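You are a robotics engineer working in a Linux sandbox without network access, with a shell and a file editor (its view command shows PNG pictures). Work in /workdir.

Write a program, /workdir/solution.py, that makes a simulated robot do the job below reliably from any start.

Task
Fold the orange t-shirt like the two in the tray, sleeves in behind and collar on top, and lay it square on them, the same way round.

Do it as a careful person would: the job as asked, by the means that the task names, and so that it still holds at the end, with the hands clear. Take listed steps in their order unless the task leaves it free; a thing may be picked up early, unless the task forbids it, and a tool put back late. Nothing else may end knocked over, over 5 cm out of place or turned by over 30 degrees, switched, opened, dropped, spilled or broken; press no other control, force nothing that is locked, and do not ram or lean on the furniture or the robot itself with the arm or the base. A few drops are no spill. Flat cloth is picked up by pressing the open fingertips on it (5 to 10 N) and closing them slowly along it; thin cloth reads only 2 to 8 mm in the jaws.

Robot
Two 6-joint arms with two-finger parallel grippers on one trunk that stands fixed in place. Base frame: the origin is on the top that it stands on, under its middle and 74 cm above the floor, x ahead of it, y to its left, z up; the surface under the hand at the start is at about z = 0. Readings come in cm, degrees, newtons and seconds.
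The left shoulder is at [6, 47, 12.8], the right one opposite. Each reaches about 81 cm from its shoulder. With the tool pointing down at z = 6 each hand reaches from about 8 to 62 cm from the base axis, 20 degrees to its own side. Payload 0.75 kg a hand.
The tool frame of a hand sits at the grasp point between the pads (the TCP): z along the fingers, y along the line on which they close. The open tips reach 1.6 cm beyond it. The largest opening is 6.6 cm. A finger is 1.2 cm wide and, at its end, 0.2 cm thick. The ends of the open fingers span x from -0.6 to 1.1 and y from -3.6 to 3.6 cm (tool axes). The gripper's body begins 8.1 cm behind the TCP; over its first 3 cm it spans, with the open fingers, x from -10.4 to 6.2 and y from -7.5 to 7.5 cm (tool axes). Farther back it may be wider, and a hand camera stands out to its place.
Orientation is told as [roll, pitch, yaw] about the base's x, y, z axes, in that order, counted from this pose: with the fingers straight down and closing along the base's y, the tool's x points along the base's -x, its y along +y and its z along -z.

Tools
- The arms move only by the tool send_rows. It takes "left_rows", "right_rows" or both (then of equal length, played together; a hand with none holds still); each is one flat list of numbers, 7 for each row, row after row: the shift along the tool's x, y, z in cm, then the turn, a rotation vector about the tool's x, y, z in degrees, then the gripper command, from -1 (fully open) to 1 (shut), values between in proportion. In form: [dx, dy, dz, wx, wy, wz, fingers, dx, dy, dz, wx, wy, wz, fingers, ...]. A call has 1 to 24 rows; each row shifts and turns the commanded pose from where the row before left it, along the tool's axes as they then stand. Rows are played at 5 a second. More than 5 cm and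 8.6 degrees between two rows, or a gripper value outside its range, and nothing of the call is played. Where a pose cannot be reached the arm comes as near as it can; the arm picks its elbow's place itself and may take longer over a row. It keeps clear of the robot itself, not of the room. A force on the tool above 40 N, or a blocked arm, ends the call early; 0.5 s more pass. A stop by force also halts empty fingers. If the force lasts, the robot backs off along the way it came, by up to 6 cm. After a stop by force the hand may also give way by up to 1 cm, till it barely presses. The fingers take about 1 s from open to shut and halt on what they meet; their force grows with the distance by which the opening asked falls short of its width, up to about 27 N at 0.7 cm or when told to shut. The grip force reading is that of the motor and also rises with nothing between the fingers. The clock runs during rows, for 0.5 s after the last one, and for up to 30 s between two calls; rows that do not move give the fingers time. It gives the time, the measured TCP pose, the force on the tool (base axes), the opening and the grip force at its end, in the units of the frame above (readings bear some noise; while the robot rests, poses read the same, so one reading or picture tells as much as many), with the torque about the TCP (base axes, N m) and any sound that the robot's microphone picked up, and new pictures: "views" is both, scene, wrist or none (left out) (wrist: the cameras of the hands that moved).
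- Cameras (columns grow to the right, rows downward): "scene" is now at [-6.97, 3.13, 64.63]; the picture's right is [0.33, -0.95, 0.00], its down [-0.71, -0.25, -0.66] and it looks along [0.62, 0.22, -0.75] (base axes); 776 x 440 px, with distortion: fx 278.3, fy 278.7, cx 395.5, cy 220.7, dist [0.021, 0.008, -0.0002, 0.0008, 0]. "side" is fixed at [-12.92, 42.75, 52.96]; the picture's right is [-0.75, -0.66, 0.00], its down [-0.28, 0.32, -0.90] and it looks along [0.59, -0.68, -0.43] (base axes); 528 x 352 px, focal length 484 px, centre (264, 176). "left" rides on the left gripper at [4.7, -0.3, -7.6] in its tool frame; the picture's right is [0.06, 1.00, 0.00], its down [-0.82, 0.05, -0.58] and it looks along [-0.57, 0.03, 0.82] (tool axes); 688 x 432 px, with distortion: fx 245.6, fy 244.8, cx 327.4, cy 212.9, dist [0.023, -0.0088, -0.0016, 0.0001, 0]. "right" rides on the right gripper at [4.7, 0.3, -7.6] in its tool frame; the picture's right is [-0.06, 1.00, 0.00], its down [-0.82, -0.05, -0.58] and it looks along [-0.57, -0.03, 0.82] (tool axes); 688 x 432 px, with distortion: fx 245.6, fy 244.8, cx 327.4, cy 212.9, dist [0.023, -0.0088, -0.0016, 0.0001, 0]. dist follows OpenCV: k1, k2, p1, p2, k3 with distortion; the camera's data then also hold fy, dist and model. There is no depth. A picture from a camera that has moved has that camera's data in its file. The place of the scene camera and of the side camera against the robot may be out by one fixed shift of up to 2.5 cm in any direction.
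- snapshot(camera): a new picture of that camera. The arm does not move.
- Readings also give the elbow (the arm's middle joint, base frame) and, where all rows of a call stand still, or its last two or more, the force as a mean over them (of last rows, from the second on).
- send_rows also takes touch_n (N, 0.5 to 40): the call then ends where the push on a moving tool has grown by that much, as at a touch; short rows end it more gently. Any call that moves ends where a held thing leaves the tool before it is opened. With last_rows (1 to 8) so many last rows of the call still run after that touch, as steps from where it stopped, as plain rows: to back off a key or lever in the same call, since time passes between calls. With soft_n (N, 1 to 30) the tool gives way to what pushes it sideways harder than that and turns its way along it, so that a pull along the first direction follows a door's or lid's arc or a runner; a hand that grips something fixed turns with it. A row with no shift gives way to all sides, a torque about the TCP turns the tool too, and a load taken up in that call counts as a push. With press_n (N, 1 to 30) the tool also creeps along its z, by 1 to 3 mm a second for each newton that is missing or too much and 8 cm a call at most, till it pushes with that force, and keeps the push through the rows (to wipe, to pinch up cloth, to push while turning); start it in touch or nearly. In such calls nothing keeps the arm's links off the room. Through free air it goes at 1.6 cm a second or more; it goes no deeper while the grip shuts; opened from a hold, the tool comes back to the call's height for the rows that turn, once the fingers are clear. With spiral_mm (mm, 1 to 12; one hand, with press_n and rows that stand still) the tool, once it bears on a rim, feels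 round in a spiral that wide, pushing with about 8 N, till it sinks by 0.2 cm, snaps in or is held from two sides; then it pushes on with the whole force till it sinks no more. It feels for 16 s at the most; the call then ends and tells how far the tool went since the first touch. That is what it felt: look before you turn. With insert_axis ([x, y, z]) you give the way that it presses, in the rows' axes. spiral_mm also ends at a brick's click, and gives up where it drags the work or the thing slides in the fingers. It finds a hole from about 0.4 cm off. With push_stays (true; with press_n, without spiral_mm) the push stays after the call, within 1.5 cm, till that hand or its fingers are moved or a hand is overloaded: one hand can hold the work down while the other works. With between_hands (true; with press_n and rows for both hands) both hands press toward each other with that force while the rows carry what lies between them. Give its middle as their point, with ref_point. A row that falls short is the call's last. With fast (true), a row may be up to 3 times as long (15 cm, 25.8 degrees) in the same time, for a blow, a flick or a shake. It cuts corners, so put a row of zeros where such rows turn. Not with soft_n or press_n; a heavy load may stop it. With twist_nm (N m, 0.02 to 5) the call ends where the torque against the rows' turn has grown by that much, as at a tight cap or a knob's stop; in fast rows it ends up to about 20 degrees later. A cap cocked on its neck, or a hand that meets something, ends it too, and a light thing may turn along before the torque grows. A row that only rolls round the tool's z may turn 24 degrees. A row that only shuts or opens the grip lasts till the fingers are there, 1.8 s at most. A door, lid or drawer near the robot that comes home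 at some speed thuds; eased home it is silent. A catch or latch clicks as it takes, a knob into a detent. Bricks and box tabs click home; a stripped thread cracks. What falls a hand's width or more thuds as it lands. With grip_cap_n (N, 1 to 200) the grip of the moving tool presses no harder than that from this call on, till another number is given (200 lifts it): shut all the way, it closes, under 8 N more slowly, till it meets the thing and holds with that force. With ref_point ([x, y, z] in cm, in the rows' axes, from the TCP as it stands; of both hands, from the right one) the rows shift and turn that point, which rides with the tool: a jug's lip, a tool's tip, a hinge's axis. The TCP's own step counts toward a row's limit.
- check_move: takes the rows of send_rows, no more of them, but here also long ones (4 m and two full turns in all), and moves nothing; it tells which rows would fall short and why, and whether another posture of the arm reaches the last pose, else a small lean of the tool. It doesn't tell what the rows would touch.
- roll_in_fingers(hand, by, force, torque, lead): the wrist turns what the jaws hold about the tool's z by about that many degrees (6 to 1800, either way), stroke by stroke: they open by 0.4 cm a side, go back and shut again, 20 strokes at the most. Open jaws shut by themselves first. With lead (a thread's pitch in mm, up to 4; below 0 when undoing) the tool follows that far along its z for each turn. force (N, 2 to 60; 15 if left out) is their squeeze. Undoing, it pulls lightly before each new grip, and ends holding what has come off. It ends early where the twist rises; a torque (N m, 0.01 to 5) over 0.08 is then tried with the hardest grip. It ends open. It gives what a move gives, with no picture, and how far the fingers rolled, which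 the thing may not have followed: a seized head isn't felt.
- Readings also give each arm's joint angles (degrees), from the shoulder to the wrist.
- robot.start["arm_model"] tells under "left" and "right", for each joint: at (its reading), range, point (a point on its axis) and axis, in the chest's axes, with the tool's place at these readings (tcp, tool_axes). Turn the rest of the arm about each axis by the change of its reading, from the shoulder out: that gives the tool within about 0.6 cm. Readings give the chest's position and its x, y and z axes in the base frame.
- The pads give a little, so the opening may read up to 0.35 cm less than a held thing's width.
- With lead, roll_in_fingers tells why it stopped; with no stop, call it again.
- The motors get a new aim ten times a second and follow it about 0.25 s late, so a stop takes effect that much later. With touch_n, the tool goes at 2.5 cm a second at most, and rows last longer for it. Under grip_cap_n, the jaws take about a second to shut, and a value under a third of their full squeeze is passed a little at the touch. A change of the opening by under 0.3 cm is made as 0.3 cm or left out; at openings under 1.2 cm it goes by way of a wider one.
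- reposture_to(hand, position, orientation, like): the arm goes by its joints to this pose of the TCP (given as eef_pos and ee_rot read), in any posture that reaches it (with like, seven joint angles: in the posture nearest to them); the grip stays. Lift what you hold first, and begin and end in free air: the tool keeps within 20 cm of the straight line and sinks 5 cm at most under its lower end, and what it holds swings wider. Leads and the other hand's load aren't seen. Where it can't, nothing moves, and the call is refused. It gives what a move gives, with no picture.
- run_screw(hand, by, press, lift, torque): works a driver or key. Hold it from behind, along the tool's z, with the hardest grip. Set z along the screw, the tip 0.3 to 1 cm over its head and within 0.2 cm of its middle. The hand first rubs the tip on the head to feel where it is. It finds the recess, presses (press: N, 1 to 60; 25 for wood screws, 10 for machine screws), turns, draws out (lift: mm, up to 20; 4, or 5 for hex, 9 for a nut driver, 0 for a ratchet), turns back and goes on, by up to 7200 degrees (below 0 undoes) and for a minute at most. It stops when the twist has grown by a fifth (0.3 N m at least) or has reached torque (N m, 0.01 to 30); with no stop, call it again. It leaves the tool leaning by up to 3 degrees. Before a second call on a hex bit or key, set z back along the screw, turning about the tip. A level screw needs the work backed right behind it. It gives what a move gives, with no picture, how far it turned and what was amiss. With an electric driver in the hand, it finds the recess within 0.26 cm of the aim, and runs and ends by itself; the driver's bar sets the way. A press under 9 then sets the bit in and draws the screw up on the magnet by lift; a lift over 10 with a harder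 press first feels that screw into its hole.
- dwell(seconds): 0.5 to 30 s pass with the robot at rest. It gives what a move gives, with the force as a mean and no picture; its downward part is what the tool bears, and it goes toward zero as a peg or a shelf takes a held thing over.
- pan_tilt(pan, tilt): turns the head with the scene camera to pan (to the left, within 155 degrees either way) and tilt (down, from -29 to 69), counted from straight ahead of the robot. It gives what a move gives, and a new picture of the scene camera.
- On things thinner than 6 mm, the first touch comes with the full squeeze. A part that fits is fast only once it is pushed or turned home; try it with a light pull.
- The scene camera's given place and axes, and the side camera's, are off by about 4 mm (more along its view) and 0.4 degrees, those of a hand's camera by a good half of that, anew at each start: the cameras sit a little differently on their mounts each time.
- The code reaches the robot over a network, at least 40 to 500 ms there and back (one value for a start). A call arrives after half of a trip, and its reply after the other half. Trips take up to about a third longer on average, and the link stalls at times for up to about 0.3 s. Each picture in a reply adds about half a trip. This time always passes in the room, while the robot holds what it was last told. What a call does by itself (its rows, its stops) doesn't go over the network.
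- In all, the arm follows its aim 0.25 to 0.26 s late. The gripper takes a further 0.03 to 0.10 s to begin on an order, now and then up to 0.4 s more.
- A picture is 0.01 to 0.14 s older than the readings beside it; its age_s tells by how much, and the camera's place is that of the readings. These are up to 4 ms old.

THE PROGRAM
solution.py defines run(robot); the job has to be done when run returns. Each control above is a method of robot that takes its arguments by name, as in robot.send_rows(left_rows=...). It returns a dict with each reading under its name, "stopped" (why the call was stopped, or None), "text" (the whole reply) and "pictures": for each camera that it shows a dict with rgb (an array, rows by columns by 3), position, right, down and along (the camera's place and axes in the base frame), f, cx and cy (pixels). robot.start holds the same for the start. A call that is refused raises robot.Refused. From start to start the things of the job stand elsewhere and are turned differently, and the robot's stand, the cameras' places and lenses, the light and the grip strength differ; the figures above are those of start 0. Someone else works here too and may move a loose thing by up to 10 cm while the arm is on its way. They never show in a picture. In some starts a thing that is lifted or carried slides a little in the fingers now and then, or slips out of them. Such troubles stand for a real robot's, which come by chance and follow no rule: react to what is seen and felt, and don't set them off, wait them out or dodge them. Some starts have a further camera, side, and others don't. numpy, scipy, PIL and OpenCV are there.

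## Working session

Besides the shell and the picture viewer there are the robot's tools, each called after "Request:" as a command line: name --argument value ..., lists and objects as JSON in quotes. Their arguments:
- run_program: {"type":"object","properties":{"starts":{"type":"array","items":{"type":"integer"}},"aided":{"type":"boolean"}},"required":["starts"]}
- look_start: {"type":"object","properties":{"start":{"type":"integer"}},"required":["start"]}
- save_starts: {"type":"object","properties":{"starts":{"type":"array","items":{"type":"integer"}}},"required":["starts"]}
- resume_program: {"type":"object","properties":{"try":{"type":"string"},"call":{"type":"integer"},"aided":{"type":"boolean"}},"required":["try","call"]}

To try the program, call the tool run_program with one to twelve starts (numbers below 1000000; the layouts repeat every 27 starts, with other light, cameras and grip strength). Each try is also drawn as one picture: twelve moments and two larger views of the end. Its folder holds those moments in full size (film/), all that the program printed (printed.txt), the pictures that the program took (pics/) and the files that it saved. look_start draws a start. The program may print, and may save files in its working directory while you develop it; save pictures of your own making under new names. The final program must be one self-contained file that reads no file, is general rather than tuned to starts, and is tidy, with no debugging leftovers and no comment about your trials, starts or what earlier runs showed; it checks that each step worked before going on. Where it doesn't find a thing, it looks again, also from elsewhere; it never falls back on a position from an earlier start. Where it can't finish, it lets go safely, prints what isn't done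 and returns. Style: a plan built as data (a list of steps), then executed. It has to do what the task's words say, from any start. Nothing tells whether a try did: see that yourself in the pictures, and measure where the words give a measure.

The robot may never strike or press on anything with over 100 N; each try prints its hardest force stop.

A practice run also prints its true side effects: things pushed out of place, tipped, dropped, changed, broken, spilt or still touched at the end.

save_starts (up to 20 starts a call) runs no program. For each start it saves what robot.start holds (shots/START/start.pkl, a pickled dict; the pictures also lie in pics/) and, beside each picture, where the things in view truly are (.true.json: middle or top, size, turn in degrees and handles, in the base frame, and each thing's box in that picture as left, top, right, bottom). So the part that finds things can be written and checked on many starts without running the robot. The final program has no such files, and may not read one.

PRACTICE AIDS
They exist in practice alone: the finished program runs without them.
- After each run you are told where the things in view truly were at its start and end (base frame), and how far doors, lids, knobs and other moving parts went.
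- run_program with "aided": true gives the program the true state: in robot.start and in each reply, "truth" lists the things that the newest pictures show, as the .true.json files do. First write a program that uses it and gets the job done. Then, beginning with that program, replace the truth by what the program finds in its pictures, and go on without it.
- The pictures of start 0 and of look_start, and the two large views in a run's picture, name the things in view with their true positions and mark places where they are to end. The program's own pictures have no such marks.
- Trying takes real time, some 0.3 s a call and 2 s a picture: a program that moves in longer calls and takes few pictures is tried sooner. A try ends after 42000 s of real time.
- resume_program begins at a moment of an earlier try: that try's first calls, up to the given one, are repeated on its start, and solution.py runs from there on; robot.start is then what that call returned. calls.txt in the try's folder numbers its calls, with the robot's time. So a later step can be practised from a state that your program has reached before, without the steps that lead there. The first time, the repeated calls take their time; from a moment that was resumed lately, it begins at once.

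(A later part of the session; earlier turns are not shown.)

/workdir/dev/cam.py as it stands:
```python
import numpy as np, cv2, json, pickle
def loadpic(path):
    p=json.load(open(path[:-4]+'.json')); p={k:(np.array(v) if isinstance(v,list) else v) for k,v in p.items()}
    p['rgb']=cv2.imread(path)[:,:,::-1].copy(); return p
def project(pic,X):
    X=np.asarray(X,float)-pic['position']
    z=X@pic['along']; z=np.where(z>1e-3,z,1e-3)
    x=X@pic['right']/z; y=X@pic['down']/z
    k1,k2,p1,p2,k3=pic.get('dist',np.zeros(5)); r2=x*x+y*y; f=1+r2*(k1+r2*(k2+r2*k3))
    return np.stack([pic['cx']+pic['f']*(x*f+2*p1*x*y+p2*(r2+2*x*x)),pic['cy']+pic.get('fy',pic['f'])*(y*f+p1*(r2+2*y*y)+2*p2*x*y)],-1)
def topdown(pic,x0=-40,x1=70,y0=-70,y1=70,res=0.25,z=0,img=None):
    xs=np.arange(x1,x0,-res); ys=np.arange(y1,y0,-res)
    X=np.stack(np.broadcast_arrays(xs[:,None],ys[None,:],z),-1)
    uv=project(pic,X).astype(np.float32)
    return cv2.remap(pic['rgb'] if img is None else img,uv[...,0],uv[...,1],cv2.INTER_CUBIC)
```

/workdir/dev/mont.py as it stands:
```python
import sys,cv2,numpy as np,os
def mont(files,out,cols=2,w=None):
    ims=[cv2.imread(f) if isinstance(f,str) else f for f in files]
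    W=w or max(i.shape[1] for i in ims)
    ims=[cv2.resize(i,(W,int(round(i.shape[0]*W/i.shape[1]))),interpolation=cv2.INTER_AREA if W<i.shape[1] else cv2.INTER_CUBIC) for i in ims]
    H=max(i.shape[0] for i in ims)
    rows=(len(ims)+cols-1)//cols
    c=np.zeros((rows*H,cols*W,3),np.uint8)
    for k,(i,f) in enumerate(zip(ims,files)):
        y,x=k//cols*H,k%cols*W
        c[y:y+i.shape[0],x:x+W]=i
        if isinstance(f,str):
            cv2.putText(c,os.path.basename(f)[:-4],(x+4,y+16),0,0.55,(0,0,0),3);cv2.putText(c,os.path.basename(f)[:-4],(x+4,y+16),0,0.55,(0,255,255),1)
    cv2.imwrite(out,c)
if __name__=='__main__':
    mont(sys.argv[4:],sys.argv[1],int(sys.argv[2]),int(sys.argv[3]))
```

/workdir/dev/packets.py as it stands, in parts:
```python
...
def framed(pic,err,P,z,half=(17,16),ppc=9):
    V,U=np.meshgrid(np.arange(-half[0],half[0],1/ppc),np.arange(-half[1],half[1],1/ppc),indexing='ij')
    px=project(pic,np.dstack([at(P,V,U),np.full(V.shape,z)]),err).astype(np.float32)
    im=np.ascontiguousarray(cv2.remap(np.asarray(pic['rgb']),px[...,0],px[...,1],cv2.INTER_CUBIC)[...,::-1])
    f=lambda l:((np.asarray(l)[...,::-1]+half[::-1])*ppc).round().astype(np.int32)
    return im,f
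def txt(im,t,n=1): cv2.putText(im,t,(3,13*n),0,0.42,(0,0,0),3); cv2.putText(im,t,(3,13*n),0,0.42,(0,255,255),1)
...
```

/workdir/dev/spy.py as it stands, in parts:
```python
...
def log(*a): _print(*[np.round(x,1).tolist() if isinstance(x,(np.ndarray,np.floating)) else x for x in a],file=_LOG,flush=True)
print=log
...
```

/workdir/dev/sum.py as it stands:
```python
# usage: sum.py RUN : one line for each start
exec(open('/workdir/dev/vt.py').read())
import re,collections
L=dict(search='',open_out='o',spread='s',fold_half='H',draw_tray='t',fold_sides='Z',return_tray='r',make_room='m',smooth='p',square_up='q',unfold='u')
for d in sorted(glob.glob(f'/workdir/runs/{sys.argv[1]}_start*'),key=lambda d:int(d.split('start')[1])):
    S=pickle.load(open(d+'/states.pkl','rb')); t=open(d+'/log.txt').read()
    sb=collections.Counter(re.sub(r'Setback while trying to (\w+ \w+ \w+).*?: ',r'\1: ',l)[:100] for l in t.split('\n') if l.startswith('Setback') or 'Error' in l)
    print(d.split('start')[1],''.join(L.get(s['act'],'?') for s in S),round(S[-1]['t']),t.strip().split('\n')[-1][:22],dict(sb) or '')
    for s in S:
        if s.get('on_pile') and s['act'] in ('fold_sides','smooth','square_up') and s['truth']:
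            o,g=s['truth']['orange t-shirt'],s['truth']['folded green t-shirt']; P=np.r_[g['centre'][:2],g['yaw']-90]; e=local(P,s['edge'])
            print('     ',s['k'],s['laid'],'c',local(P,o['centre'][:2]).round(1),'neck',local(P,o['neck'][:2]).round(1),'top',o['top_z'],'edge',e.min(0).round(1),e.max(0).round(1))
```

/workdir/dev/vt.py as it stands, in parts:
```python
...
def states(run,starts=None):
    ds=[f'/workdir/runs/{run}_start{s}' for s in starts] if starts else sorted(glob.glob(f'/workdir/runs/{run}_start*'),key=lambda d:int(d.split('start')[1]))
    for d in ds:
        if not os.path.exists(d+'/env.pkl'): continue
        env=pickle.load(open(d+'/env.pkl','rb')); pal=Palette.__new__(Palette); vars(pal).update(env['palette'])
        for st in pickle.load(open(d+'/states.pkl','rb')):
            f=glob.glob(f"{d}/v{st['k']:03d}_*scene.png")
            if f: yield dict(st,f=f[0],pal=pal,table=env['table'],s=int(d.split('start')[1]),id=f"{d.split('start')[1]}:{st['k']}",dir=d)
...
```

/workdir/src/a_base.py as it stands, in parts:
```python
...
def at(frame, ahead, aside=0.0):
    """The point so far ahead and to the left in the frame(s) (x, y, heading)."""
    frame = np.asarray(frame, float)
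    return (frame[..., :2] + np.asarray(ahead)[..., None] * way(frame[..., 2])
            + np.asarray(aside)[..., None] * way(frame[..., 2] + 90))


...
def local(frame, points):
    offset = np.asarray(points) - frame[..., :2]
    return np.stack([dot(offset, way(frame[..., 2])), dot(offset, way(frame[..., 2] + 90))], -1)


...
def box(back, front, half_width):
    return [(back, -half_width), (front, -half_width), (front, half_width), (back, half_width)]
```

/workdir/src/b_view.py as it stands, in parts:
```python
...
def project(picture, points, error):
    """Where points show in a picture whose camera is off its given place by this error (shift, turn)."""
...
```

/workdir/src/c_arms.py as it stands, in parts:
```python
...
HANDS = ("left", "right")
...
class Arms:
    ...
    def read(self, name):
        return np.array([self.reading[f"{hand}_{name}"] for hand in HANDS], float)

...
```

```bash
cd /workdir; python3 dev/sum.py 033 | grep -v "^  " | cut -c1-420; cat > dev/ms.py <<'E'
import sys,glob,re,numpy as np,collections
np.set_printoptions(precision=1,suppress=True,sign=' ',floatmode='fixed',linewidth=200)
G=collections.defaultdict(list)
f=lambda row:' | '.join(' '.join(f'{v:5.1f}' for v in row[a:b]) for a,b in((0,2),(2,4),(4,6),(6,8),(8,10),(10,99)))
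print('id  tag      col sd |  far u(c,f) | held u(c,f) | vtop(far,h) | vfold(far,h)| neck v,u | top')
for run in sys.argv[1:]:
  for d in sorted(glob.glob(f'/workdir/runs/{run}_start*')):
    for l in open(d+'/log.txt'):
        m=re.match(r'M (\S+) (-?\d) (-?\d) (\[.*\])',l)
        if m: v=eval(m[4]); G[m[1]].append(v); print(f"{d.split('start')[1]:3s} {m[1]:10s} {m[2]:>2s} {m[3]:>2s} |",f(v))
for k,v in sorted(G.items()): print(f'{k:14s} mean  |',f(np.mean(v,0))); print(f'{len(v):14d} sd    |',f(np.std(v,0)))
E
python3 dev/ms.py 033; python3 dev/story.py 033 57 58 59 66 67 80 --rows --cols 10 --ppc 2.4 --box=-5,62,-40,34
```

```text
57 mosooHtt 201 TIME UP {'draw the tray: stopped in row 1 (left hand): the force on the tool passed its limit at 60 N (the rea': 1}
58 ossHtttZ 260 TIME UP {'draw the tray: stopped in row 6 (left hand): the force on the tool passed its limit at 40 N (the rea': 2}
59 ossossoss 196 TIME UP 
62 osHtZ 189 TIME UP 
66 osHttttttt 196 TIME UP {'draw the tray: stopped in row 4 (left hand): the force on the tool passed its limit at 46 N (the rea': 1, 'draw the tray: stopped in row 4 (left hand): the force on the tool passed its limit at 40 N (the rea': 1, 'draw the tray: stopped in row 4 (left hand): the force on the tool passed its limit at 43 N (the rea': 2, 'draw the tray: stopped in row 4 (left hand): the force on the tool pass
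67 oooooooooooo 198 TIME UP {'open the shirt: a hand has no hold on the shirt': 3, 'open the shirt: a hand fell short of its place': 6, 'open the shirt: stopped in row 3 (right hand): the force on the tool passed its limit at 56 N (the r': 1, "open the shirt: stopped in row 15 (right hand): the arm was blocked (arm near the robot's body); the": 1}
68 ossHtZ 213 TIME UP 
70 ossHtZ 210 TIME UP 
73 ossHtZ 224 TIME UP 
78 ossHtZ 204 TIME UP 
79 ossHtZ 194 TIME UP 
80 ossHtZ 234 TIME UP {"fold the sleeves: stopped in row 9 (right hand): the arm was blocked (arm near the robot's body); th": 1}
id  tag      col sd |  far u(c,f) | held u(c,f) | vtop(far,h) | vfold(far,h)| neck v,u | top
58  C          -1 -1 |  -8.7  -4.3 |   7.6   8.1 |  -8.0 -10.5 |  10.6  11.4 |  -8.2  -0.2 |  10.2
58  D          -1 -1 |  -8.6  -4.5 |   7.7   7.9 |  -9.4 -10.3 |  10.3  11.4 |  -8.9   0.5 |   9.4
58  A          -1 -1 |  -8.2  -5.4 |   7.9   7.8 | -10.0 -10.5 |  10.0  11.5 |  -8.9   0.7 |   9.0
58  B          -1 -1 |  -9.7  -4.3 |   7.6   7.8 |  -9.2 -10.5 |  10.0  11.6 |  -8.8   0.7 |   9.3
58  rel        -1 -1 |  -9.8  -4.4 |   8.4   8.0 |  -9.3 -10.1 |  10.0  11.3 |  -8.9   0.9 |   8.8
58  pat-6.5_17 -1 -1 |  -9.9  -4.5 |   8.4   8.0 |  -9.3 -10.5 |  10.0  11.3 |  -9.2   0.8 |   8.7
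58  pat6.5_17  -1 -1 | -10.3  -4.9 |   8.3   8.0 |  -9.2 -10.5 |   9.9  11.3 |  -9.2   0.7 |   8.4
58  pat7_8     -1 -1 | -10.3  -5.1 |   8.2   7.9 |  -9.1 -10.6 |  10.0  11.2 |  -9.3   0.6 |   8.0
58  pat7_19    -1 -1 | -10.3  -5.4 |   8.2   7.6 |  -9.3 -10.5 |   9.8  11.2 |  -9.5   0.6 |   8.0
62  C          -1 -1 |  -9.2  -8.1 |   5.0   7.4 |  -7.7 -10.1 |  11.9  10.9 |  -8.3  -1.8 |   9.3
62  D          -1 -1 |  -8.4  -7.2 |   5.3   7.3 | -10.5 -10.3 |  11.2  10.9 |  -9.2  -1.2 |   9.1
62  A          -1 -1 |  -8.3  -8.5 |   6.1   7.1 |  -9.8  -9.8 |  10.6  10.8 |  -9.2  -1.1 |   9.1
62  B          -1 -1 |  -8.2  -9.5 |   5.8   7.3 | -10.9 -10.1 |  10.1  11.0 |  -9.2  -1.0 |   9.1
62  rel        -1 -1 |  -8.3  -9.6 |   7.0   7.5 | -11.0 -10.0 |  10.1  10.8 |  -9.4  -1.1 |   8.1
62  pat-6.5_17 -1 -1 |  -8.3  -9.6 |   7.1   7.5 | -11.0 -10.0 |  10.1  10.9 |  -9.5  -0.9 |   8.1
62  pat6.5_17  -1 -1 |  -9.6  -9.9 |   7.0   7.5 |  -9.9 -10.1 |  10.0  10.8 |  -9.6  -0.9 |   7.9
62  pat7_8     -1 -1 |  -8.6 -10.0 |   7.0   7.4 | -11.0 -10.1 |   9.8  10.8 |  -9.7  -1.0 |   7.8
62  pat7_19    -1 -1 |  -8.5 -10.1 |   7.0   7.3 | -11.0 -10.1 |   9.8  10.8 |  -9.8  -1.0 |   7.7
68  A          -1 -1 |  -7.6  -7.0 |   7.7   8.3 |  -9.5  -9.1 |  11.0  11.0 |  -8.9  -0.4 |   9.4
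68  B          -1 -1 |  -7.2  -7.6 |   7.2   8.4 | -10.6  -9.1 |   8.3  11.0 |  -9.4  -0.4 |   8.9
68  C          -1 -1 |  -8.0  -7.4 |   7.4   8.1 | -11.0  -8.9 |   9.3  10.9 |  -9.6  -0.1 |   8.8
68  D          -1 -1 |  -7.3  -6.0 |   7.2   8.2 | -10.4  -9.1 |  10.7  11.0 |  -9.6  -0.4 |   8.9
68  rel        -1 -1 |  -7.3  -6.1 |   8.1   8.9 | -10.3  -9.3 |  10.6  10.5 |  -9.5  -0.4 |   8.7
68  pat-6.5_17 -1 -1 |  -7.4  -6.1 |   8.1   9.0 | -10.4  -9.3 |  10.7  10.8 |  -9.5  -0.2 |   8.5
68  pat6.5_17  -1 -1 |  -7.4  -6.8 |   8.0   9.1 | -10.5  -9.5 |  10.7  10.7 |  -9.6  -0.3 |   7.6
68  pat7_8     -1 -1 |  -7.4  -6.8 |   8.0   9.0 | -10.6  -9.5 |  10.6  10.6 |  -9.6  -0.3 |   7.5
68  pat7_19    -1 -1 |  -7.7  -7.0 |   8.0   9.0 | -10.3  -9.4 |  10.8  10.7 |  -9.6  -0.4 |   7.6
70  C           1  1 |  -6.7  -7.8 |   6.1   7.9 |  -9.9  -9.9 |   8.1  12.4 |  -8.6   1.1 |  10.5
70  D           1  1 |  -7.3  -7.1 |   6.2   7.8 |  -9.5  -9.8 |   9.1  12.5 |  -8.7   1.1 |  10.6
70  A           1  1 |  -6.6  -7.9 |   7.7   7.5 |  -9.3  -8.6 |   9.9  12.5 |  -8.7   1.1 |  10.2
70  B           1  1 |  -7.0  -6.1 |   7.4   7.6 |  -8.9  -8.8 |  11.1  12.4 |  -8.5   0.9 |  10.4
70  rel         1  1 |  -6.9  -6.3 |   9.2   7.9 |  -8.9  -7.4 |  11.1  12.1 |  -8.2   1.2 |   9.4
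70  pat-6.5_17  1  1 |  -6.7  -6.2 |   9.4   7.7 |  -8.8  -7.3 |  11.1  12.8 |  -8.1   1.6 |   9.3
70  pat6.5_17   1  1 |  -6.8  -6.8 |   9.3   7.5 |  -8.8  -7.2 |  11.0  13.0 |  -8.0   1.4 |   9.2
70  pat7_8      1  1 |  -7.2  -7.0 |   7.8   7.4 |  -8.7  -8.4 |  11.4  13.0 |  -8.0   1.0 |   8.4
70  pat7_19     1  1 |  -7.3  -6.8 |   7.7   7.3 |  -8.7  -8.5 |  10.9  13.0 |  -8.0   0.9 |   9.6
73  B           1  1 |  -7.5  -7.3 |   7.8   8.3 |  -8.6  -8.5 |  12.5  13.0 |  -9.0  -0.4 |   9.8
73  C           1  1 |  -8.1  -7.7 |   7.5   8.6 |  -7.3  -8.4 |  13.0  12.7 |  -8.6  -0.2 |   9.8
73  D           1  1 |  -7.3  -7.2 |   7.5   8.5 |  -7.6  -8.4 |  13.8  12.6 |  -8.4  -0.4 |   9.9
73  A           1  1 |  -8.4  -8.8 |   7.5   8.3 |  -7.3  -8.5 |  13.8  12.6 |  -8.7  -0.5 |   9.8
73  rel         1  1 |  -8.8  -9.0 |   8.9   8.7 |  -7.2  -8.3 |  13.8  12.3 |  -8.5  -0.8 |   8.0
73  pat-6.5_17  1  1 |  -8.8  -8.9 |   9.0   8.9 |  -7.2  -8.3 |  13.8  12.5 |  -8.5  -0.8 |   7.6
73  pat6.5_17   1  1 |  -8.7  -8.8 |   8.9   8.9 |  -7.3  -8.3 |  13.9  12.4 |  -8.5  -0.9 |   7.5
73  pat7_8      1  1 |  -8.7  -8.9 |   8.7   8.8 |  -7.2  -8.3 |  13.9  12.4 |  -8.4  -1.0 |   7.4
73  pat7_19     1  1 |  -8.8  -8.9 |   8.7   8.8 |  -7.2  -8.3 |  13.8  12.4 |  -8.4  -1.0 |   7.4
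78  C          -1 -1 |  -8.3  -5.9 |   7.8   7.7 |  -9.6  -9.4 |  10.8  11.7 |  -8.5  -0.3 |  10.0
78  D          -1 -1 |  -6.9  -7.7 |   7.8   7.2 | -10.0  -9.4 |  11.9  11.7 |  -8.8  -0.2 |   9.4
78  A          -1 -1 |  -7.2  -7.6 |   7.9   8.0 |  -8.9  -9.2 |  11.0  11.2 |  -8.9   0.1 |   9.4
78  B          -1 -1 |  -7.4  -7.7 |   7.8   7.7 |  -9.2  -9.3 |  10.6  11.2 |  -9.0  -0.1 |   9.3
78  rel        -1 -1 |  -7.9  -7.9 |   8.2   7.7 |  -9.4  -8.9 |  10.6  11.2 |  -9.1  -0.1 |   8.3
78  pat-6.5_17 -1 -1 |  -7.9  -7.7 |   9.3   8.1 |  -9.4  -8.1 |  10.7  11.4 |  -9.1  -0.1 |   8.2
78  pat6.5_17  -1 -1 |  -8.3  -7.8 |   9.3   8.1 |  -9.1  -8.1 |  10.8  11.4 |  -9.2  -0.2 |   7.9
78  pat7_8     -1 -1 |  -9.0  -7.9 |   9.3   7.9 |  -9.0  -8.1 |  10.6  11.3 |  -9.4  -0.1 |   7.8
78  pat7_19    -1 -1 |  -8.8  -8.0 |   9.3   7.9 |  -9.1  -8.1 |  10.8  11.3 |  -9.3  -0.2 |   7.7
79  D           1  1 |  -7.8  -7.1 |  10.8   8.2 | -10.3  -8.9 |   9.4  12.0 | -10.3   3.1 |   9.1
79  A           1  1 |  -8.3  -7.0 |  10.8   8.1 |  -9.5  -8.9 |   9.8  12.1 | -10.1   2.9 |   9.6
79  B           1  1 |  -8.2  -7.3 |  10.8   8.0 |  -9.4  -8.9 |  10.6  12.1 | -10.1   2.8 |   8.9
79  C           1  1 |  -8.3  -7.4 |  10.9   8.0 |  -9.2  -8.9 |  10.0  12.2 | -10.2   2.8 |   9.7
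79  rel         1  1 |  -8.4  -7.4 |  11.4   9.5 |  -9.2  -8.8 |  10.0  11.2 |  -9.8   2.7 |   9.7
79  pat-6.5_17  1  1 |  -8.4  -7.5 |  11.4   9.8 |  -9.2  -8.9 |  10.0  11.4 | -10.1   2.6 |   9.6
79  pat6.5_17   1  1 |  -8.3  -7.9 |  11.5   9.7 |  -9.2  -8.7 |  10.1  11.6 | -10.0   2.7 |   8.2
79  pat7_8      1  1 |  -8.4  -7.8 |  11.4   9.7 |  -9.2  -8.7 |  10.0  11.6 |  -9.9   2.6 |   8.4
79  pat7_19     1  1 |  -8.3  -8.0 |  11.4   9.6 |  -9.2  -8.7 |  10.1  11.6 |  -9.9   2.6 |   8.0
80  A          -1 -1 |  -6.8  -6.5 |   8.3   6.8 | -11.0  -9.3 |   9.9  12.1 | -10.6  -1.3 |  10.0
80  B          -1 -1 |  -6.2  -7.6 |   8.3   6.8 | -11.2  -9.4 |   9.3  12.1 | -10.8  -1.1 |  10.1
80  C          -1 -1 |  -6.3  -7.7 |   8.2   6.9 | -10.6  -9.3 |  10.0  12.0 | -10.5  -1.3 |   9.9
80  D          -1 -1 |  -8.7  -7.4 |   8.2   6.8 |  -9.5  -9.4 |  10.3  11.9 | -10.8  -1.2 |  10.0
80  rel        -1 -1 |  -8.6  -7.6 |  10.3   8.3 |  -9.4  -8.6 |  10.3  10.9 | -10.6  -1.3 |   9.0
80  pat-6.5_17 -1 -1 |  -8.6  -7.6 |  10.4   7.7 |  -9.4  -8.6 |  10.3  11.6 | -10.6  -1.3 |   9.0
80  pat6.5_17  -1 -1 |  -8.8  -7.9 |  10.4   7.7 |  -9.5  -8.7 |  10.4  11.6 | -10.7  -1.3 |   8.2
80  pat7_8     -1 -1 |  -8.8  -7.6 |  10.3   7.6 |  -9.5  -8.6 |  10.9  11.6 | -10.6  -1.5 |   8.2
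80  pat7_19    -1 -1 |  -8.3  -7.7 |  10.2   7.6 | -10.0  -8.6 |  10.9  11.6 | -10.6  -1.5 |   8.2
A              mean  |  -7.7  -7.3 |   8.0   7.7 |  -9.4  -9.2 |  10.8  11.7 |  -9.2   0.2 |   9.6
             8 sd    |   0.7   1.0 |   1.2   0.5 |   1.0   0.6 |   1.2   0.6 |   0.7   1.3 |   0.4
B              mean  |  -7.7  -7.2 |   7.8   7.7 |  -9.8  -9.3 |  10.3  11.8 |  -9.3   0.2 |   9.5
             8 sd    |   1.0   1.4 |   1.3   0.5 |   0.9   0.6 |   1.2   0.7 |   0.7   1.2 |   0.5
C              mean  |  -7.9  -7.0 |   7.6   7.8 |  -9.2  -9.4 |  10.5  11.8 |  -9.1  -0.0 |   9.8
             8 sd    |   0.9   1.2 |   1.6   0.5 |   1.3   0.7 |   1.4   0.6 |   0.8   1.3 |   0.5
D              mean  |  -7.8  -6.8 |   7.6   7.7 |  -9.7  -9.5 |  10.8  11.8 |  -9.3   0.2 |   9.5
             8 sd    |   0.6   1.0 |   1.5   0.5 |   0.9   0.6 |   1.4   0.6 |   0.8   1.3 |   0.5
pat-6.5_17     mean  |  -8.2  -7.3 |   9.1   8.3 |  -9.3  -8.9 |  10.8  11.6 |  -9.3   0.2 |   8.6
             8 sd    |   0.9   1.5 |   1.3   0.8 |   1.0   1.0 |   1.2   0.7 |   0.8   1.3 |   0.6
pat6.5_17      mean  |  -8.5  -7.6 |   9.1   8.3 |  -9.2  -8.9 |  10.8  11.6 |  -9.3   0.1 |   8.1
             8 sd    |   1.0   1.4 |   1.3   0.8 |   0.9   1.0 |   1.2   0.7 |   0.8   1.3 |   0.5
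pat7_19        mean  |  -8.5  -7.7 |   8.8   8.1 |  -9.3  -9.0 |  10.9  11.6 |  -9.4   0.0 |   8.0
             8 sd    |   0.8   1.3 |   1.3   0.8 |   1.1   0.8 |   1.2   0.7 |   0.8   1.2 |   0.6
pat7_8         mean  |  -8.6  -7.6 |   8.8   8.2 |  -9.3  -9.0 |  10.9  11.6 |  -9.4   0.0 |   7.9
             8 sd    |   0.9   1.4 |   1.3   0.8 |   1.1   0.9 |   1.2   0.7 |   0.8   1.2 |   0.4
rel            mean  |  -8.2  -7.3 |   8.9   8.3 |  -9.3  -8.9 |  10.8  11.3 |  -9.2   0.1 |   8.8
             8 sd    |   0.8   1.6 |   1.3   0.6 |   1.0   0.8 |   1.2   0.6 |   0.7   1.3 |   0.6
60
```

View /workdir/tmp/m.png

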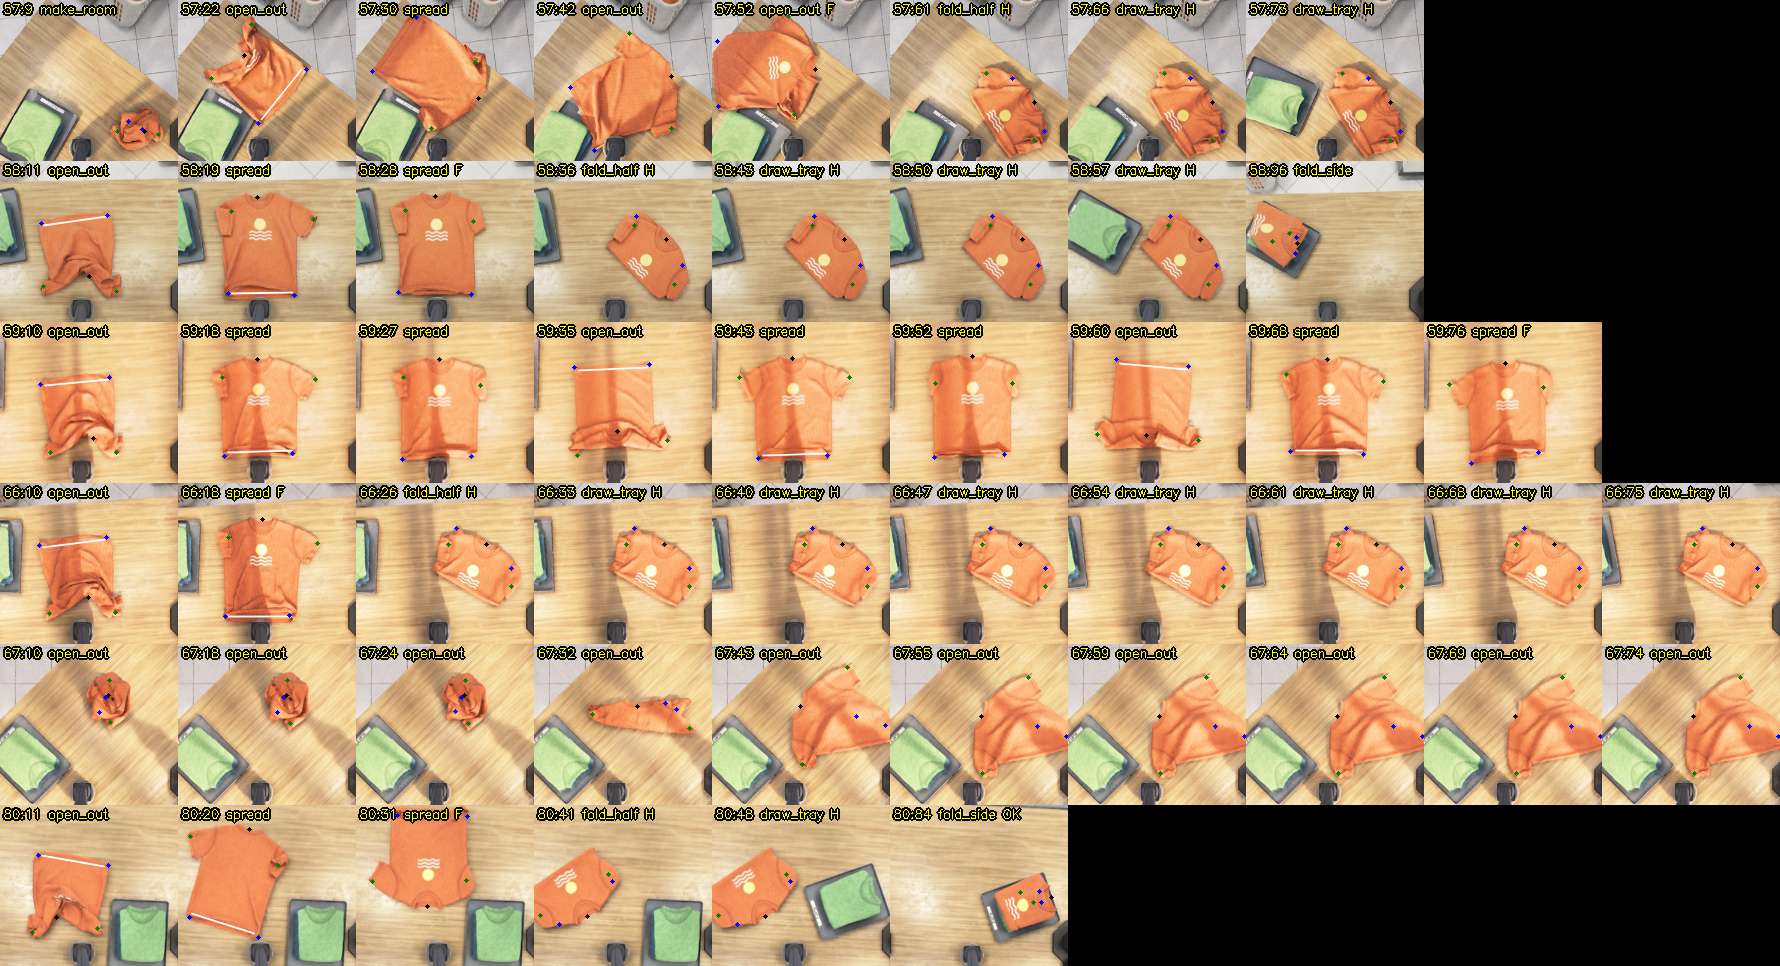

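```bash
cd /workdir && grep -A18 -m1 ">>> draw_tray" runs/033_start66/log.txt | cut -c1-420; grep -A28 -m1 ">>> draw_tray" runs/033_start58/log.txt | cut -c1-150;  grep -A8 -m1 ">>> draw_tray" runs/033_start57/log.txt | cut -c1-250; cat > tmp/x.py <<'E'
exec(open('/workdir/dev/vt.py').read())
np.set_printoptions(precision=1,suppress=True,sign=' ',floatmode='fixed',linewidth=200)
for d,ks in (('033_start66',range(27,32)),('033_start58',range(37,42)),('033_start58',range(51,56))):
  for k,tag,r in pickle.load(open('runs/'+d+'/rec.pkl','rb')):
    if k in ks: print(k,tag,r['left_eef_pos'],r['left_ee_rot'],r['left_wrist_force'],r['left_joint angles'],[(t['centre'],t['yaw'],t['tilt']) for t in r['truth'] if 'tray' in t['name']])
E
python3 tmp/x.py
```

```text
>>> draw_tray
27 draw_tray.slide_tray t=79.3 cpu=0.6 |l 46.2,36.4,4.0 F3 w2.63
28 draw_tray.slide_tray t=80.7 |l 46.1,36.4,0.5 F4 w2.63
29 slide_tray.shut t=82.2 |l 46.2,36.4,0.4 F9 w0.46
30 draw_tray.slide_tray t=84.0 |l 46.4,38.6,0.8 F-2 w0.56 !! stopped in row 4 (left hand): the force on the tool passed its limit at 46 N (the readings are from after the stop); the commanded pose is now the measured one 
Setback while trying to draw the tray within reach of both hands: stopped in row 4 (left hand): the force on the tool passed its limit at 46 N (the readings are from after the stop); the commanded pose is now the measured one
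31 let_go.release t=85.5 |l 46.3,38.5,0.8 F0 w2.64
32 let_go.release t=87.0 |l 46.3,38.5,8.2 F-4 w2.64
33 attempt.look t=91.5
   area 736 frame [36.9, -21.9, 146.5] hem None flat None halved 22.1 tray [31.3, 38.0, 2.4] laid False flaws [31.5, -34.0, 0.0, 9.9, 0.5, -0.6]
>>> draw_tray
34 draw_tray.slide_tray t=96.9 cpu=0.6 |l 46.2,38.4,3.9 F4 w2.64
35 draw_tray.slide_tray t=98.3 |l 46.2,38.6,0.4 F2 w2.64
36 slide_tray.shut t=99.8 |l 46.4,38.7,0.4 F6 w0.46
37 draw_tray.slide_tray t=101.6 |l 46.7,39.7,0.8 F-3 w0.49 !! stopped in row 4 (left hand): the force on the tool passed its limit at 40 N (the readings are from after the stop); the commanded pose is now the measured one 
Setback while trying to draw the tray within reach of both hands: stopped in row 4 (left hand): the force on the tool passed its limit at 40 N (the readings are from after the stop); the commanded pose is now the measured one
38 let_go.release t=102.9 |l 46.7,39.7,0.8 F-1 w2.59
39 let_go.release t=104.4 |l 46.5,39.6,8.2 F-4 w2.59
40 attempt.look t=108.9
>>> draw_tray
37 draw_tray.slide_tray t=115.2 cpu=0.6 |l 48.4,38.8,4.0 F4 w2.57
38 draw_tray.slide_tray t=116.6 |l 48.4,39.0,0.6 F4 w2.57
39 slide_tray.shut t=118.0 |l 48.5,39.0,0.4 F4 w0.4
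40 draw_tray.slide_tray t=120.1 |l 47.7,38.1,0.7 F-1 w0.63 !! stopped in row 6 (left hand): the force on the tool passed its limit at 40 N (the readin
Setback while trying to draw the tray within reach of both hands: stopped in row 6 (left hand): the force on the tool passed its limit at 40 N (the re
41 let_go.release t=122.3 |l 47.7,38.2,0.7 F-1 w2.57
42 let_go.release t=123.8 |l 47.6,38.1,8.2 F-4 w2.57
43 attempt.look t=128.6
   area 758 frame [30.2, -22.2, 133.3] hem None flat None halved 21.8 tray [33.3, 35.5, 11.7] laid False flaws [31.5, -34.0, 0.0, 9.9, 0.5, -1.0]
>>> draw_tray
44 draw_tray.slide_tray t=134.2 cpu=0.6 |l 48.2,38.5,3.6 F3 w2.57
45 draw_tray.slide_tray t=135.5 |l 47.8,38.4,0.2 F7 w2.57
46 slide_tray.shut t=136.9 |l 47.9,38.3,0.3 F12 w0.43
47 draw_tray.slide_tray t=139.0 |l 47.7,37.9,0.7 F-3 w0.69 !! stopped in row 6 (left hand): the force on the tool passed its limit at 40 N (the readin
Setback while trying to draw the tray within reach of both hands: stopped in row 6 (left hand): the force on the tool passed its limit at 40 N (the re
48 let_go.release t=141.2 |l 47.7,38.0,0.7 F-0 w2.64
49 let_go.release t=142.7 |l 47.3,37.9,8.1 F-5 w2.64
50 attempt.look t=147.6
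   area 759 frame [30.2, -22.2, 133.3] hem None flat None halved 21.8 tray [33.4, 35.1, 12.4] laid False flaws [31.5, -34.0, 0.0, 9.9, 0.5, -1.0]
>>> draw_tray
51 draw_tray.slide_tray t=153.2 cpu=0.6 |l 47.9,38.0,3.9 F4 w2.64
52 draw_tray.slide_tray t=154.5 |l 48.0,38.4,0.5 F3 w2.64
53 slide_tray.shut t=155.9 |l 48.0,38.4,0.3 F12 w0.43
54 draw_tray.slide_tray t=158.9 |l 39.2,34.6,0.3 F7 w0.43
55 slide_tray.release t=161.2 |l 39.2,34.6,0.3 F1 w2.44
56 slide_tray.release t=162.7 |l 38.4,34.6,7.9 F-5 w2.44
57 attempt.look t=168.3
   area 758 frame [30.2, -22.2, 133.4] hem None flat None halved 21.8 tray [32.3, 21.8, 60.6] laid False flaws [31.5, -34.0, 0.0, 9.9, 0.5, -1.0]
>>> draw_tray
62 draw_tray.slide_tray t=177.0 |l 13.5,12.2,1.6 F20 w2.52
63 draw_tray.slide_tray t=178.8 |l 14.3,10.8,1.6 F-1 w2.63 !! stopped in row 1 (left hand): the force on the tool passed its limit at 60 N (the readings are from after the stop); the commanded pose is now the measured one 
Setback while trying to draw the tray within reach of both hands: stopped in row 1 (left hand): the force on the tool passed its limit at 60 N (the readings are from after the stop); the commanded pose is now the measured one
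64 let_go.release t=180.3 |l 14.3,10.7,1.7 F0 w2.61
65 let_go.release t=181.7 |l 14.3,10.8,9.5 F-5 w2.61
66 attempt.look t=184.8
   area 753 frame [21.9, -24.8, 124.7] hem None flat None halved 22.3 tray [3.5, 18.9, -41.3] laid False flaws [31.5, -34.0, 0.0, 10.1, 0.1, -0.7]
>>> draw_tray
27 draw_tray.slide_tray [46.47, 36.41, 5.58] [9.5, 1.1, 87.8] [0.6, -0.6, 3.3] [13.3, 24.2, 0.0, 90.4, 3.0, 74.6, 99.9] [([31.6, 37.0, 0.7], 88.0, 0)]
28 draw_tray.slide_tray [46.4, 36.44, 2.09] [9.5, 1.0, 87.9] [1.5, -1.5, 3.6] [13.3, 27.0, 0.0, 93.0, 3.1, 69.1, 99.7] [([31.6, 37.0, 0.7], 88.0, 0)]
29 slide_tray.shut [46.43, 36.45, 1.98] [9.5, 1.0, 88.2] [2.0, -0.6, 9.3] [13.3, 27.2, 0.0, 93.0, 3.1, 69.0, 100.0] [([31.4, 37.0, 0.7], 88.0, 0)]
30 draw_tray.slide_tray [46.55, 38.7, 2.41] [6.3, 3.3, 106.1] [-6.9, 1.2, -2.3] [8.9, 23.3, 0.0, 98.4, 6.4, 62.7, 111.6] [([31.7, 38.0, 0.8], 92.0, 1)]
31 let_go.release [46.47, 38.64, 2.37] [6.6, 3.0, 106.2] [-8.3, 1.3, 0.3] [9.0, 23.4, 0.0, 98.2, 6.2, 63.2, 111.9] [([31.7, 38.0, 0.7], 92.0, 0)]
37 draw_tray.slide_tray [48.69, 38.91, 5.61] [9.7, 0.8, 98.6] [2.1, -1.6, 3.5] [9.0, 26.9, 0.0, 85.8, 3.8, 76.4, 106.3] [([33.7, 36.6, 0.7], 99.0, 0)]
38 draw_tray.slide_tray [48.71, 39.08, 2.13] [9.7, 0.8, 98.5] [2.3, -0.6, 3.8] [8.8, 29.7, 0.0, 88.2, 3.9, 71.1, 105.7] [([33.7, 36.6, 0.7], 99.0, 0)]
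39 slide_tray.shut [48.76, 39.07, 2.01] [9.6, 0.8, 98.7] [1.1, -0.2, 3.7] [8.8, 29.9, 0.0, 88.3, 3.9, 70.7, 105.8] [([33.9, 36.6, 0.7], 99.0, 0)]
40 draw_tray.slide_tray [47.79, 38.25, 2.3] [6.7, 3.0, 116.0] [-3.9, 1.4, -1.4] [8.9, 25.2, 0.0, 95.5, 7.1, 63.3, 121.2] [([33.3, 35.1, 0.8], 102.0, 1)]
41 let_go.release [47.84, 38.39, 2.3] [6.4, 2.8, 114.8] [0.1, 0.1, -0.6] [8.9, 25.2, 0.0, 95.5, 6.6, 63.2, 120.3] [([33.3, 35.2, 0.7], 102.0, 0)]
51 draw_tray.slide_tray [48.15, 38.1, 5.51] [10.1, 0.1, 103.5] [1.7, -0.3, 3.7] [10.0, 26.5, 0.0, 86.7, 4.3, 76.1, 112.1] [([33.4, 34.8, 0.7], 102.0, 0)]
52 draw_tray.slide_tray [48.27, 38.44, 2.09] [10.1, 0.1, 103.4] [1.9, -0.7, 3.3] [9.6, 29.5, 0.0, 88.9, 4.3, 71.0, 111.2] [([33.4, 34.8, 0.7], 102.0, 0)]
53 slide_tray.shut [48.25, 38.45, 1.88] [10.0, 0.3, 103.0] [4.0, -1.2, 11.5] [9.6, 29.5, 0.0, 89.3, 4.4, 70.4, 110.7] [([33.6, 34.8, 0.7], 103.0, 0)]
54 draw_tray.slide_tray [39.38, 34.87, 1.87] [9.8, 0.1, 150.4] [10.2, -0.8, 7.1] [14.6, 13.8, 0.0, 115.4, 11.8, 53.8, 157.8] [([32.2, 21.6, 0.7], 150.0, 0)]
55 slide_tray.release [39.37, 34.85, 1.88] [9.9, 0.2, 150.3] [1.9, 0.2, 1.3] [14.6, 13.7, 0.0, 115.5, 11.9, 53.7, 157.5] [([32.2, 21.6, 0.7], 151.0, 0)]
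```

```bash
cd /workdir && sed -n 5,100p runs/033_start67/log.txt | sed 's/out of reach, approached as far as the arm can//; s/flat None halved None//' | cut -c1-230 | grep -v "release\|attempt.look"; grep -B3 -A1 "blocked" runs/033_start80/log.txt runs/033_start67/log.txt | cut -c1-250
```

```text
>>> open_out
3 hang_by_two.pinch t=8.9 cpu=1.2 |l 28.3,-11.5,3.4 F-1 w4.0 |r 45.3,-18.5,3.6 F2 w4.0
4 hang_by_two.pinch t=9.8 |l 28.6,-11.6,0.2 F6 w4.01 |r 45.1,-18.5,0.2 F16 w4.1
5 hang_by_two.pinch t=10.6 |l 28.7,-11.7,0.2 F6 w4.01 |r 45.1,-18.5,0.2 F12 w4.06
6 hang_by_two.pinch t=11.4 |l 28.7,-11.8,0.3 F10 w4.03 |r 45.1,-18.5,0.2 F12 w4.06
7 pinch.shut t=12.7 |l 29.2,-11.7,0.3 F10 w0.44 |r 44.8,-18.9,0.2 F12 w0.0
Setback while trying to open the shirt out until its hem shows: a hand has no hold on the shirt
   area 334 frame None hem None  tray [13.8, 22.8, 45.0] laid False flaws 
>>> open_out
11 hang_by_two.pinch t=29.5 cpu=0.8 |l 28.3,-12.0,3.3 F-0 w4.05 |r 45.3,-18.5,3.6 F3 w4.0
12 hang_by_two.pinch t=30.6 |l 28.6,-12.1,0.2 F3 w4.01 |r 45.1,-18.5,0.2 F14 w4.06
13 hang_by_two.pinch t=31.4 |l 28.6,-12.4,0.2 F8 w4.0 |r 45.1,-18.5,0.2 F15 w4.06
14 hang_by_two.pinch t=32.1 |l 28.6,-12.6,0.1 F13 w3.93 |r 45.1,-18.5,0.2 F15 w4.08
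15 pinch.shut t=33.3 |l 28.6,-12.6,0.2 F10 w0.49 |r 45.0,-18.9,0.2 F11 w0.0
Setback while trying to open the shirt out until its hem shows: a hand has no hold on the shirt
   area 340 frame None hem None  tray [13.8, 22.8, 45.0] laid False flaws 
>>> open_out
19 hang_by_two.pinch t=44.2 cpu=0.8 |l 32.1,-5.7,4.0 F4 w3.98 |r 45.0,-18.5,3.7 F2 w4.0
20 hang_by_two.pinch t=45.1 |l 32.2,-5.7,0.2 F11 w3.98 |r 44.9,-18.4,0.2 F16 w4.11
21 pinch.shut t=46.9 |l 32.3,-5.8,0.2 F11 w0.65 |r 44.6,-18.6,0.2 F10 w0.0
Setback while trying to open the shirt out until its hem shows: a hand has no hold on the shirt
   area 336 frame None hem None  tray [13.8, 22.8, 45.0] laid False flaws 
>>> open_out
25 hang_by_one.pinch t=57.6 cpu=0.6 |r 49.0,-12.3,3.7 F3 w4.0
26 hang_by_one.pinch t=58.6 |r 49.0,-12.1,0.2 F15 w4.0
27 pinch.shut t=59.8 |r 48.5,-11.3,0.3 F13 w0.39
28 hang_by_one.trail t=63.9 |r 34.4,-34.0,52.6 F-2 w0.36
29 hang_by_one.trail t=68.0 |r 34.4,10.6,1.7 F-1 w0.36
   area 494 frame None hem None  tray [13.8, 22.8, 45.0] laid False flaws 
>>> open_out
33 hang_by_two.pinch t=78.0 cpu=1.1 |l 34.7,9.8,4.0 F3 w4.03 |r 38.4,-29.8,3.8 F4 w4.05
34 hang_by_two.pinch t=79.3 |l 34.8,9.5,0.7 F17 w3.89 |r 38.4,-29.7,0.2 F13 w4.1
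35 pinch.shut t=84.9 |l 34.6,9.3,0.7 F12 w0.48 |r 38.4,-29.6,0.1 F10 w0.14
36 open_out.hang_by_two t=88.5 |l 45.1,5.1,50.2 F-7 w0.39 |r 55.9,-34.5,49.9 F-8 w0.14
37 open_out.hang_by_two t=92.3 |l 45.0,4.2,30.0 F3 w0.37 |r 55.4,-34.4,30.2 F3 w0.1
38 open_out.hang_by_two t=95.7 |l 11.2,-4.4,1.4 F-1 w0.37 |r 22.8,-42.9,2.5 F2 w0.09 !! None right hand : row 14 (row 14: the arm would meet the robot's body; short by 1.7 cm and 4.0 degrees)
Setback while trying to open the shirt out until its hem shows: a hand fell short of its place
   area 1155 frame None hem None  tray [13.8, 22.8, 45.0] laid False flaws 
>>> open_out
44 hang_by_two.pinch t=108.0 cpu=1.1 |l 12.3,-4.4,3.3 F0 w3.98 |r 23.8,-41.6,3.5 F4 w4.0
45 hang_by_two.pinch t=109.0 |l 12.4,-4.6,0.1 F6 w4.0 |r 24.0,-41.5,0.2 F23 w4.06
46 hang_by_two.pinch t=110.3 |l 12.4,-4.7,0.1 F10 w4.0 |r 24.0,-41.5,0.2 F31 w4.0
47 pinch.shut t=112.5 |l 13.0,-4.9,0.2 F8 w0.58 |r 24.3,-41.4,0.2 F22 w0.39
48 open_out.hang_by_two t=116.4 |l 44.2,4.3,49.3 F-10 w0.54 |r 54.1,-33.6,49.7 F1 w0.36
49 open_out.hang_by_two t=120.1 |l 49.1,4.9,33.5 F4 w0.54 |r 58.9,-32.1,34.4 F4 w0.36
50 open_out.hang_by_two t=123.7 |l 9.3,-5.3,1.2 F-0 w0.53 |r 20.5,-42.6,2.3 F2 w0.36 !! None right hand : row 15 (row 15: the arm would meet the robot's body; short by 1.4 cm and 4.0 degrees)
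Setback while trying to open the shirt out until its hem shows: stopped in row 3 (right hand): the force on the tool passed its limit at 56 N (the readings are from after the stop) (hand on the robot's body); the commanded pose is
   area 1121 frame None hem None  tray [13.8, 22.8, 45.0] laid False flaws 
>>> open_out
56 hang_by_two.pinch t=137.0 cpu=1.2 |l 8.8,-8.2,8.0 F-4 w4.03 |r 20.3,-43.3,8.6 F-4 w3.94 !! stopped in row 15 (right hand): the arm was blocked (arm near the robot's body); the commanded pose is now the measured one right hand :
Setback while trying to open the shirt out until its hem shows: stopped in row 15 (right hand): the arm was blocked (arm near the robot's body); the commanded pose is now the measured one
   area 1120 frame None hem None  tray [13.7, 22.8, 45.0] laid False flaws 
>>> open_out
60 hang_by_two.pinch t=146.9 cpu=1.3 |l 8.9,-9.0,6.0 F2 w4.03 |r 21.3,-43.2,3.9 F3 w3.94
61 hang_by_two.pinch t=147.9 |l 8.6,-8.8,1.5 F3 w4.03 |r 21.3,-43.2,3.7 F4 w3.94 !! None right hand : row 1 (row 1: the arm would meet the robot's body; short by 3.8 cm and 0.0 degrees)
Setback while trying to open the shirt out until its hem shows: a hand fell short of its place
   area 1120 frame None hem None  tray [13.8, 22.8, 45.0] laid False flaws 
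>>> open_out
65 hang_by_two.pinch t=158.1 cpu=1.3 |l 8.8,-8.5,3.1 F3 w4.03 |r 20.7,-43.2,4.7 F4 w3.94 !! None right hand : row 15 (row 15: the arm would meet the robot's body; short by 1.8 cm and 0.0 degrees)
66 hang_by_two.pinch t=159.0 |l 8.6,-8.4,-0.0 F6 w4.05 |r 20.6,-43.2,4.7 F4 w3.94 !! None right hand : row 1 (row 1: the arm would meet the robot's body; short by 4.6 cm and 0.0 degrees)
Setback while trying to open the shirt out until its hem shows: a hand fell short of its place
   area 1121 frame None hem None  tray [13.8, 22.8, 45.0] laid False flaws 
>>> open_out
70 hang_by_two.pinch t=169.1 cpu=1.1 |l 8.3,-5.2,2.3 F-1 w4.03 |r 20.8,-43.3,4.5 F4 w3.94 !! None right hand : row 15 (row 15: the arm would meet the robot's body; short by 1.5 cm and 0.0 degrees)
71 hang_by_two.pinch t=170.0 |l 8.3,-5.5,1.3 F2 w4.03 |r 20.8,-43.3,4.5 F4 w3.94 !! None right hand : row 1 (row 1: the arm would meet the robot's body; short by 2.4 cm and 0.0 degrees)
runs/033_start80/log.txt-81 attempt.fold_sides t=225.2 |l 11.1,-15.7,11.4 F-4 w3.53 |r 17.4,-33.5,12.3 F-5 w3.44
runs/033_start80/log.txt-M pat7_19 -1 -1 [-8.3, -7.7, 10.2, 7.6, -10.0, -8.6, 10.9, 11.6, -10.6, -1.5, 8.2]
runs/033_start80/log.txt-82 attempt.fold_sides t=227.0 |l 10.8,-15.9,21.1 F-2 w3.53 |r 17.6,-33.6,22.0 F-4 w3.44
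runs/033_start80/log.txt:83 fold_sides.inspect_packet t=229.8 |l 27.4,-6.7,21.9 F-3 w6.61 |r 12.0,-37.0,20.6 F-4 w6.61 !! stopped in row 9 (right hand): the arm was blocked (arm near the robot's body); the commanded pose is now the measured one right
runs/033_start80/log.txt:Setback while trying to fold the sleeves in behind and lay the shirt on the pile: stopped in row 9 (right hand): the arm was blocked (arm near the robot's body); the commanded pose is now the measured one
runs/033_start80/log.txt-84 attempt.look t=233.5
--
runs/033_start67/log.txt-55 attempt.look t=132.1
runs/033_start67/log.txt-   area 1121 frame None hem None flat None halved None tray [13.8, 22.8, 45.0] laid False flaws 
runs/033_start67/log.txt->>> open_out
runs/033_start67/log.txt:56 hang_by_two.pinch t=137.0 cpu=1.2 |l 8.8,-8.2,8.0 F-4 w4.03 |r 20.3,-43.3,8.6 F-4 w3.94 !! stopped in row 15 (right hand): the arm was blocked (arm near the robot's body); the commanded pose is now the measured one right h
runs/033_start67/log.txt:Setback while trying to open the shirt out until its hem shows: stopped in row 15 (right hand): the arm was blocked (arm near the robot's body); the commanded pose is now the measured one
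runs/033_start67/log.txt-57 let_go.release t=137.8 |l 8.8,-8.2,8.1 F-4 w4.03 |r 20.3,-43.3,8.6 F-5 w3.94
```

```bash
cd /workdir && cat > dev/insp.py <<'E'
# usage: insp.py RUN [starts]: halved state, packet from above, and the two wrist views
exec(open('/workdir/dev/vt.py').read())
from packets import framed,txt
ims=[]; prev=None
for st in states(sys.argv[1],sys.argv[2:]):
    if st['act']=='fold_sides' and st.get('on_pile'):
        t=st['truth']; g=t.get('folded green t-shirt')
        P=np.r_[g['centre'][:2],g['yaw']-90] if g else np.r_[at(st['tray'],*st['pile_in_tray'][:2]),st['tray'][2]+st['pile_in_tray'][2]]
        F=prev['halved'][0]; im,f=framed(loadpic(prev['f']),st['error'],np.r_[at(F,11),F[2]],0.7,(19,25),5.5); txt(im,st['id']); ims.append(cv2.resize(im,(276,210)))
        im,f=framed(loadpic(st['f']),st['error'],P,6.2,(15,14),7); cv2.polylines(im,[f(box(-11.45,11.45,9.45))],True,(255,255,255),1)
        if g and 'corners' in t['orange t-shirt']: cv2.polylines(im,[f(local(P,np.array(t['orange t-shirt']['corners'])[:,:2]))],True,(0,0,0),1); txt(im,f"top {t['orange t-shirt']['top_z']} {st['laid']}")
        row=[ims.pop(),im]
        for h in HANDS:
            fs=[x for x in glob.glob(f"{st['dir']}/v*_{h}.png") if st['k0']<int(os.path.basename(x)[1:4])<=st['k']+3]
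            if fs:
                p=loadpic(fs[0]); c=project(p,np.r_[P[:2],5],np.zeros(6)); row.append(cv2.getRectSubPix(np.ascontiguousarray(p['rgb'][...,::-1]),(460,210),(float(c[0]),float(c[1])+25)))
            else: row.append(np.zeros((210,460,3),np.uint8))
        ims.append(np.hstack(row))
    prev=st
mont(ims,'/workdir/tmp/m.png',1)
E
python3 dev/insp.py 033
```

```text
(no output)
```

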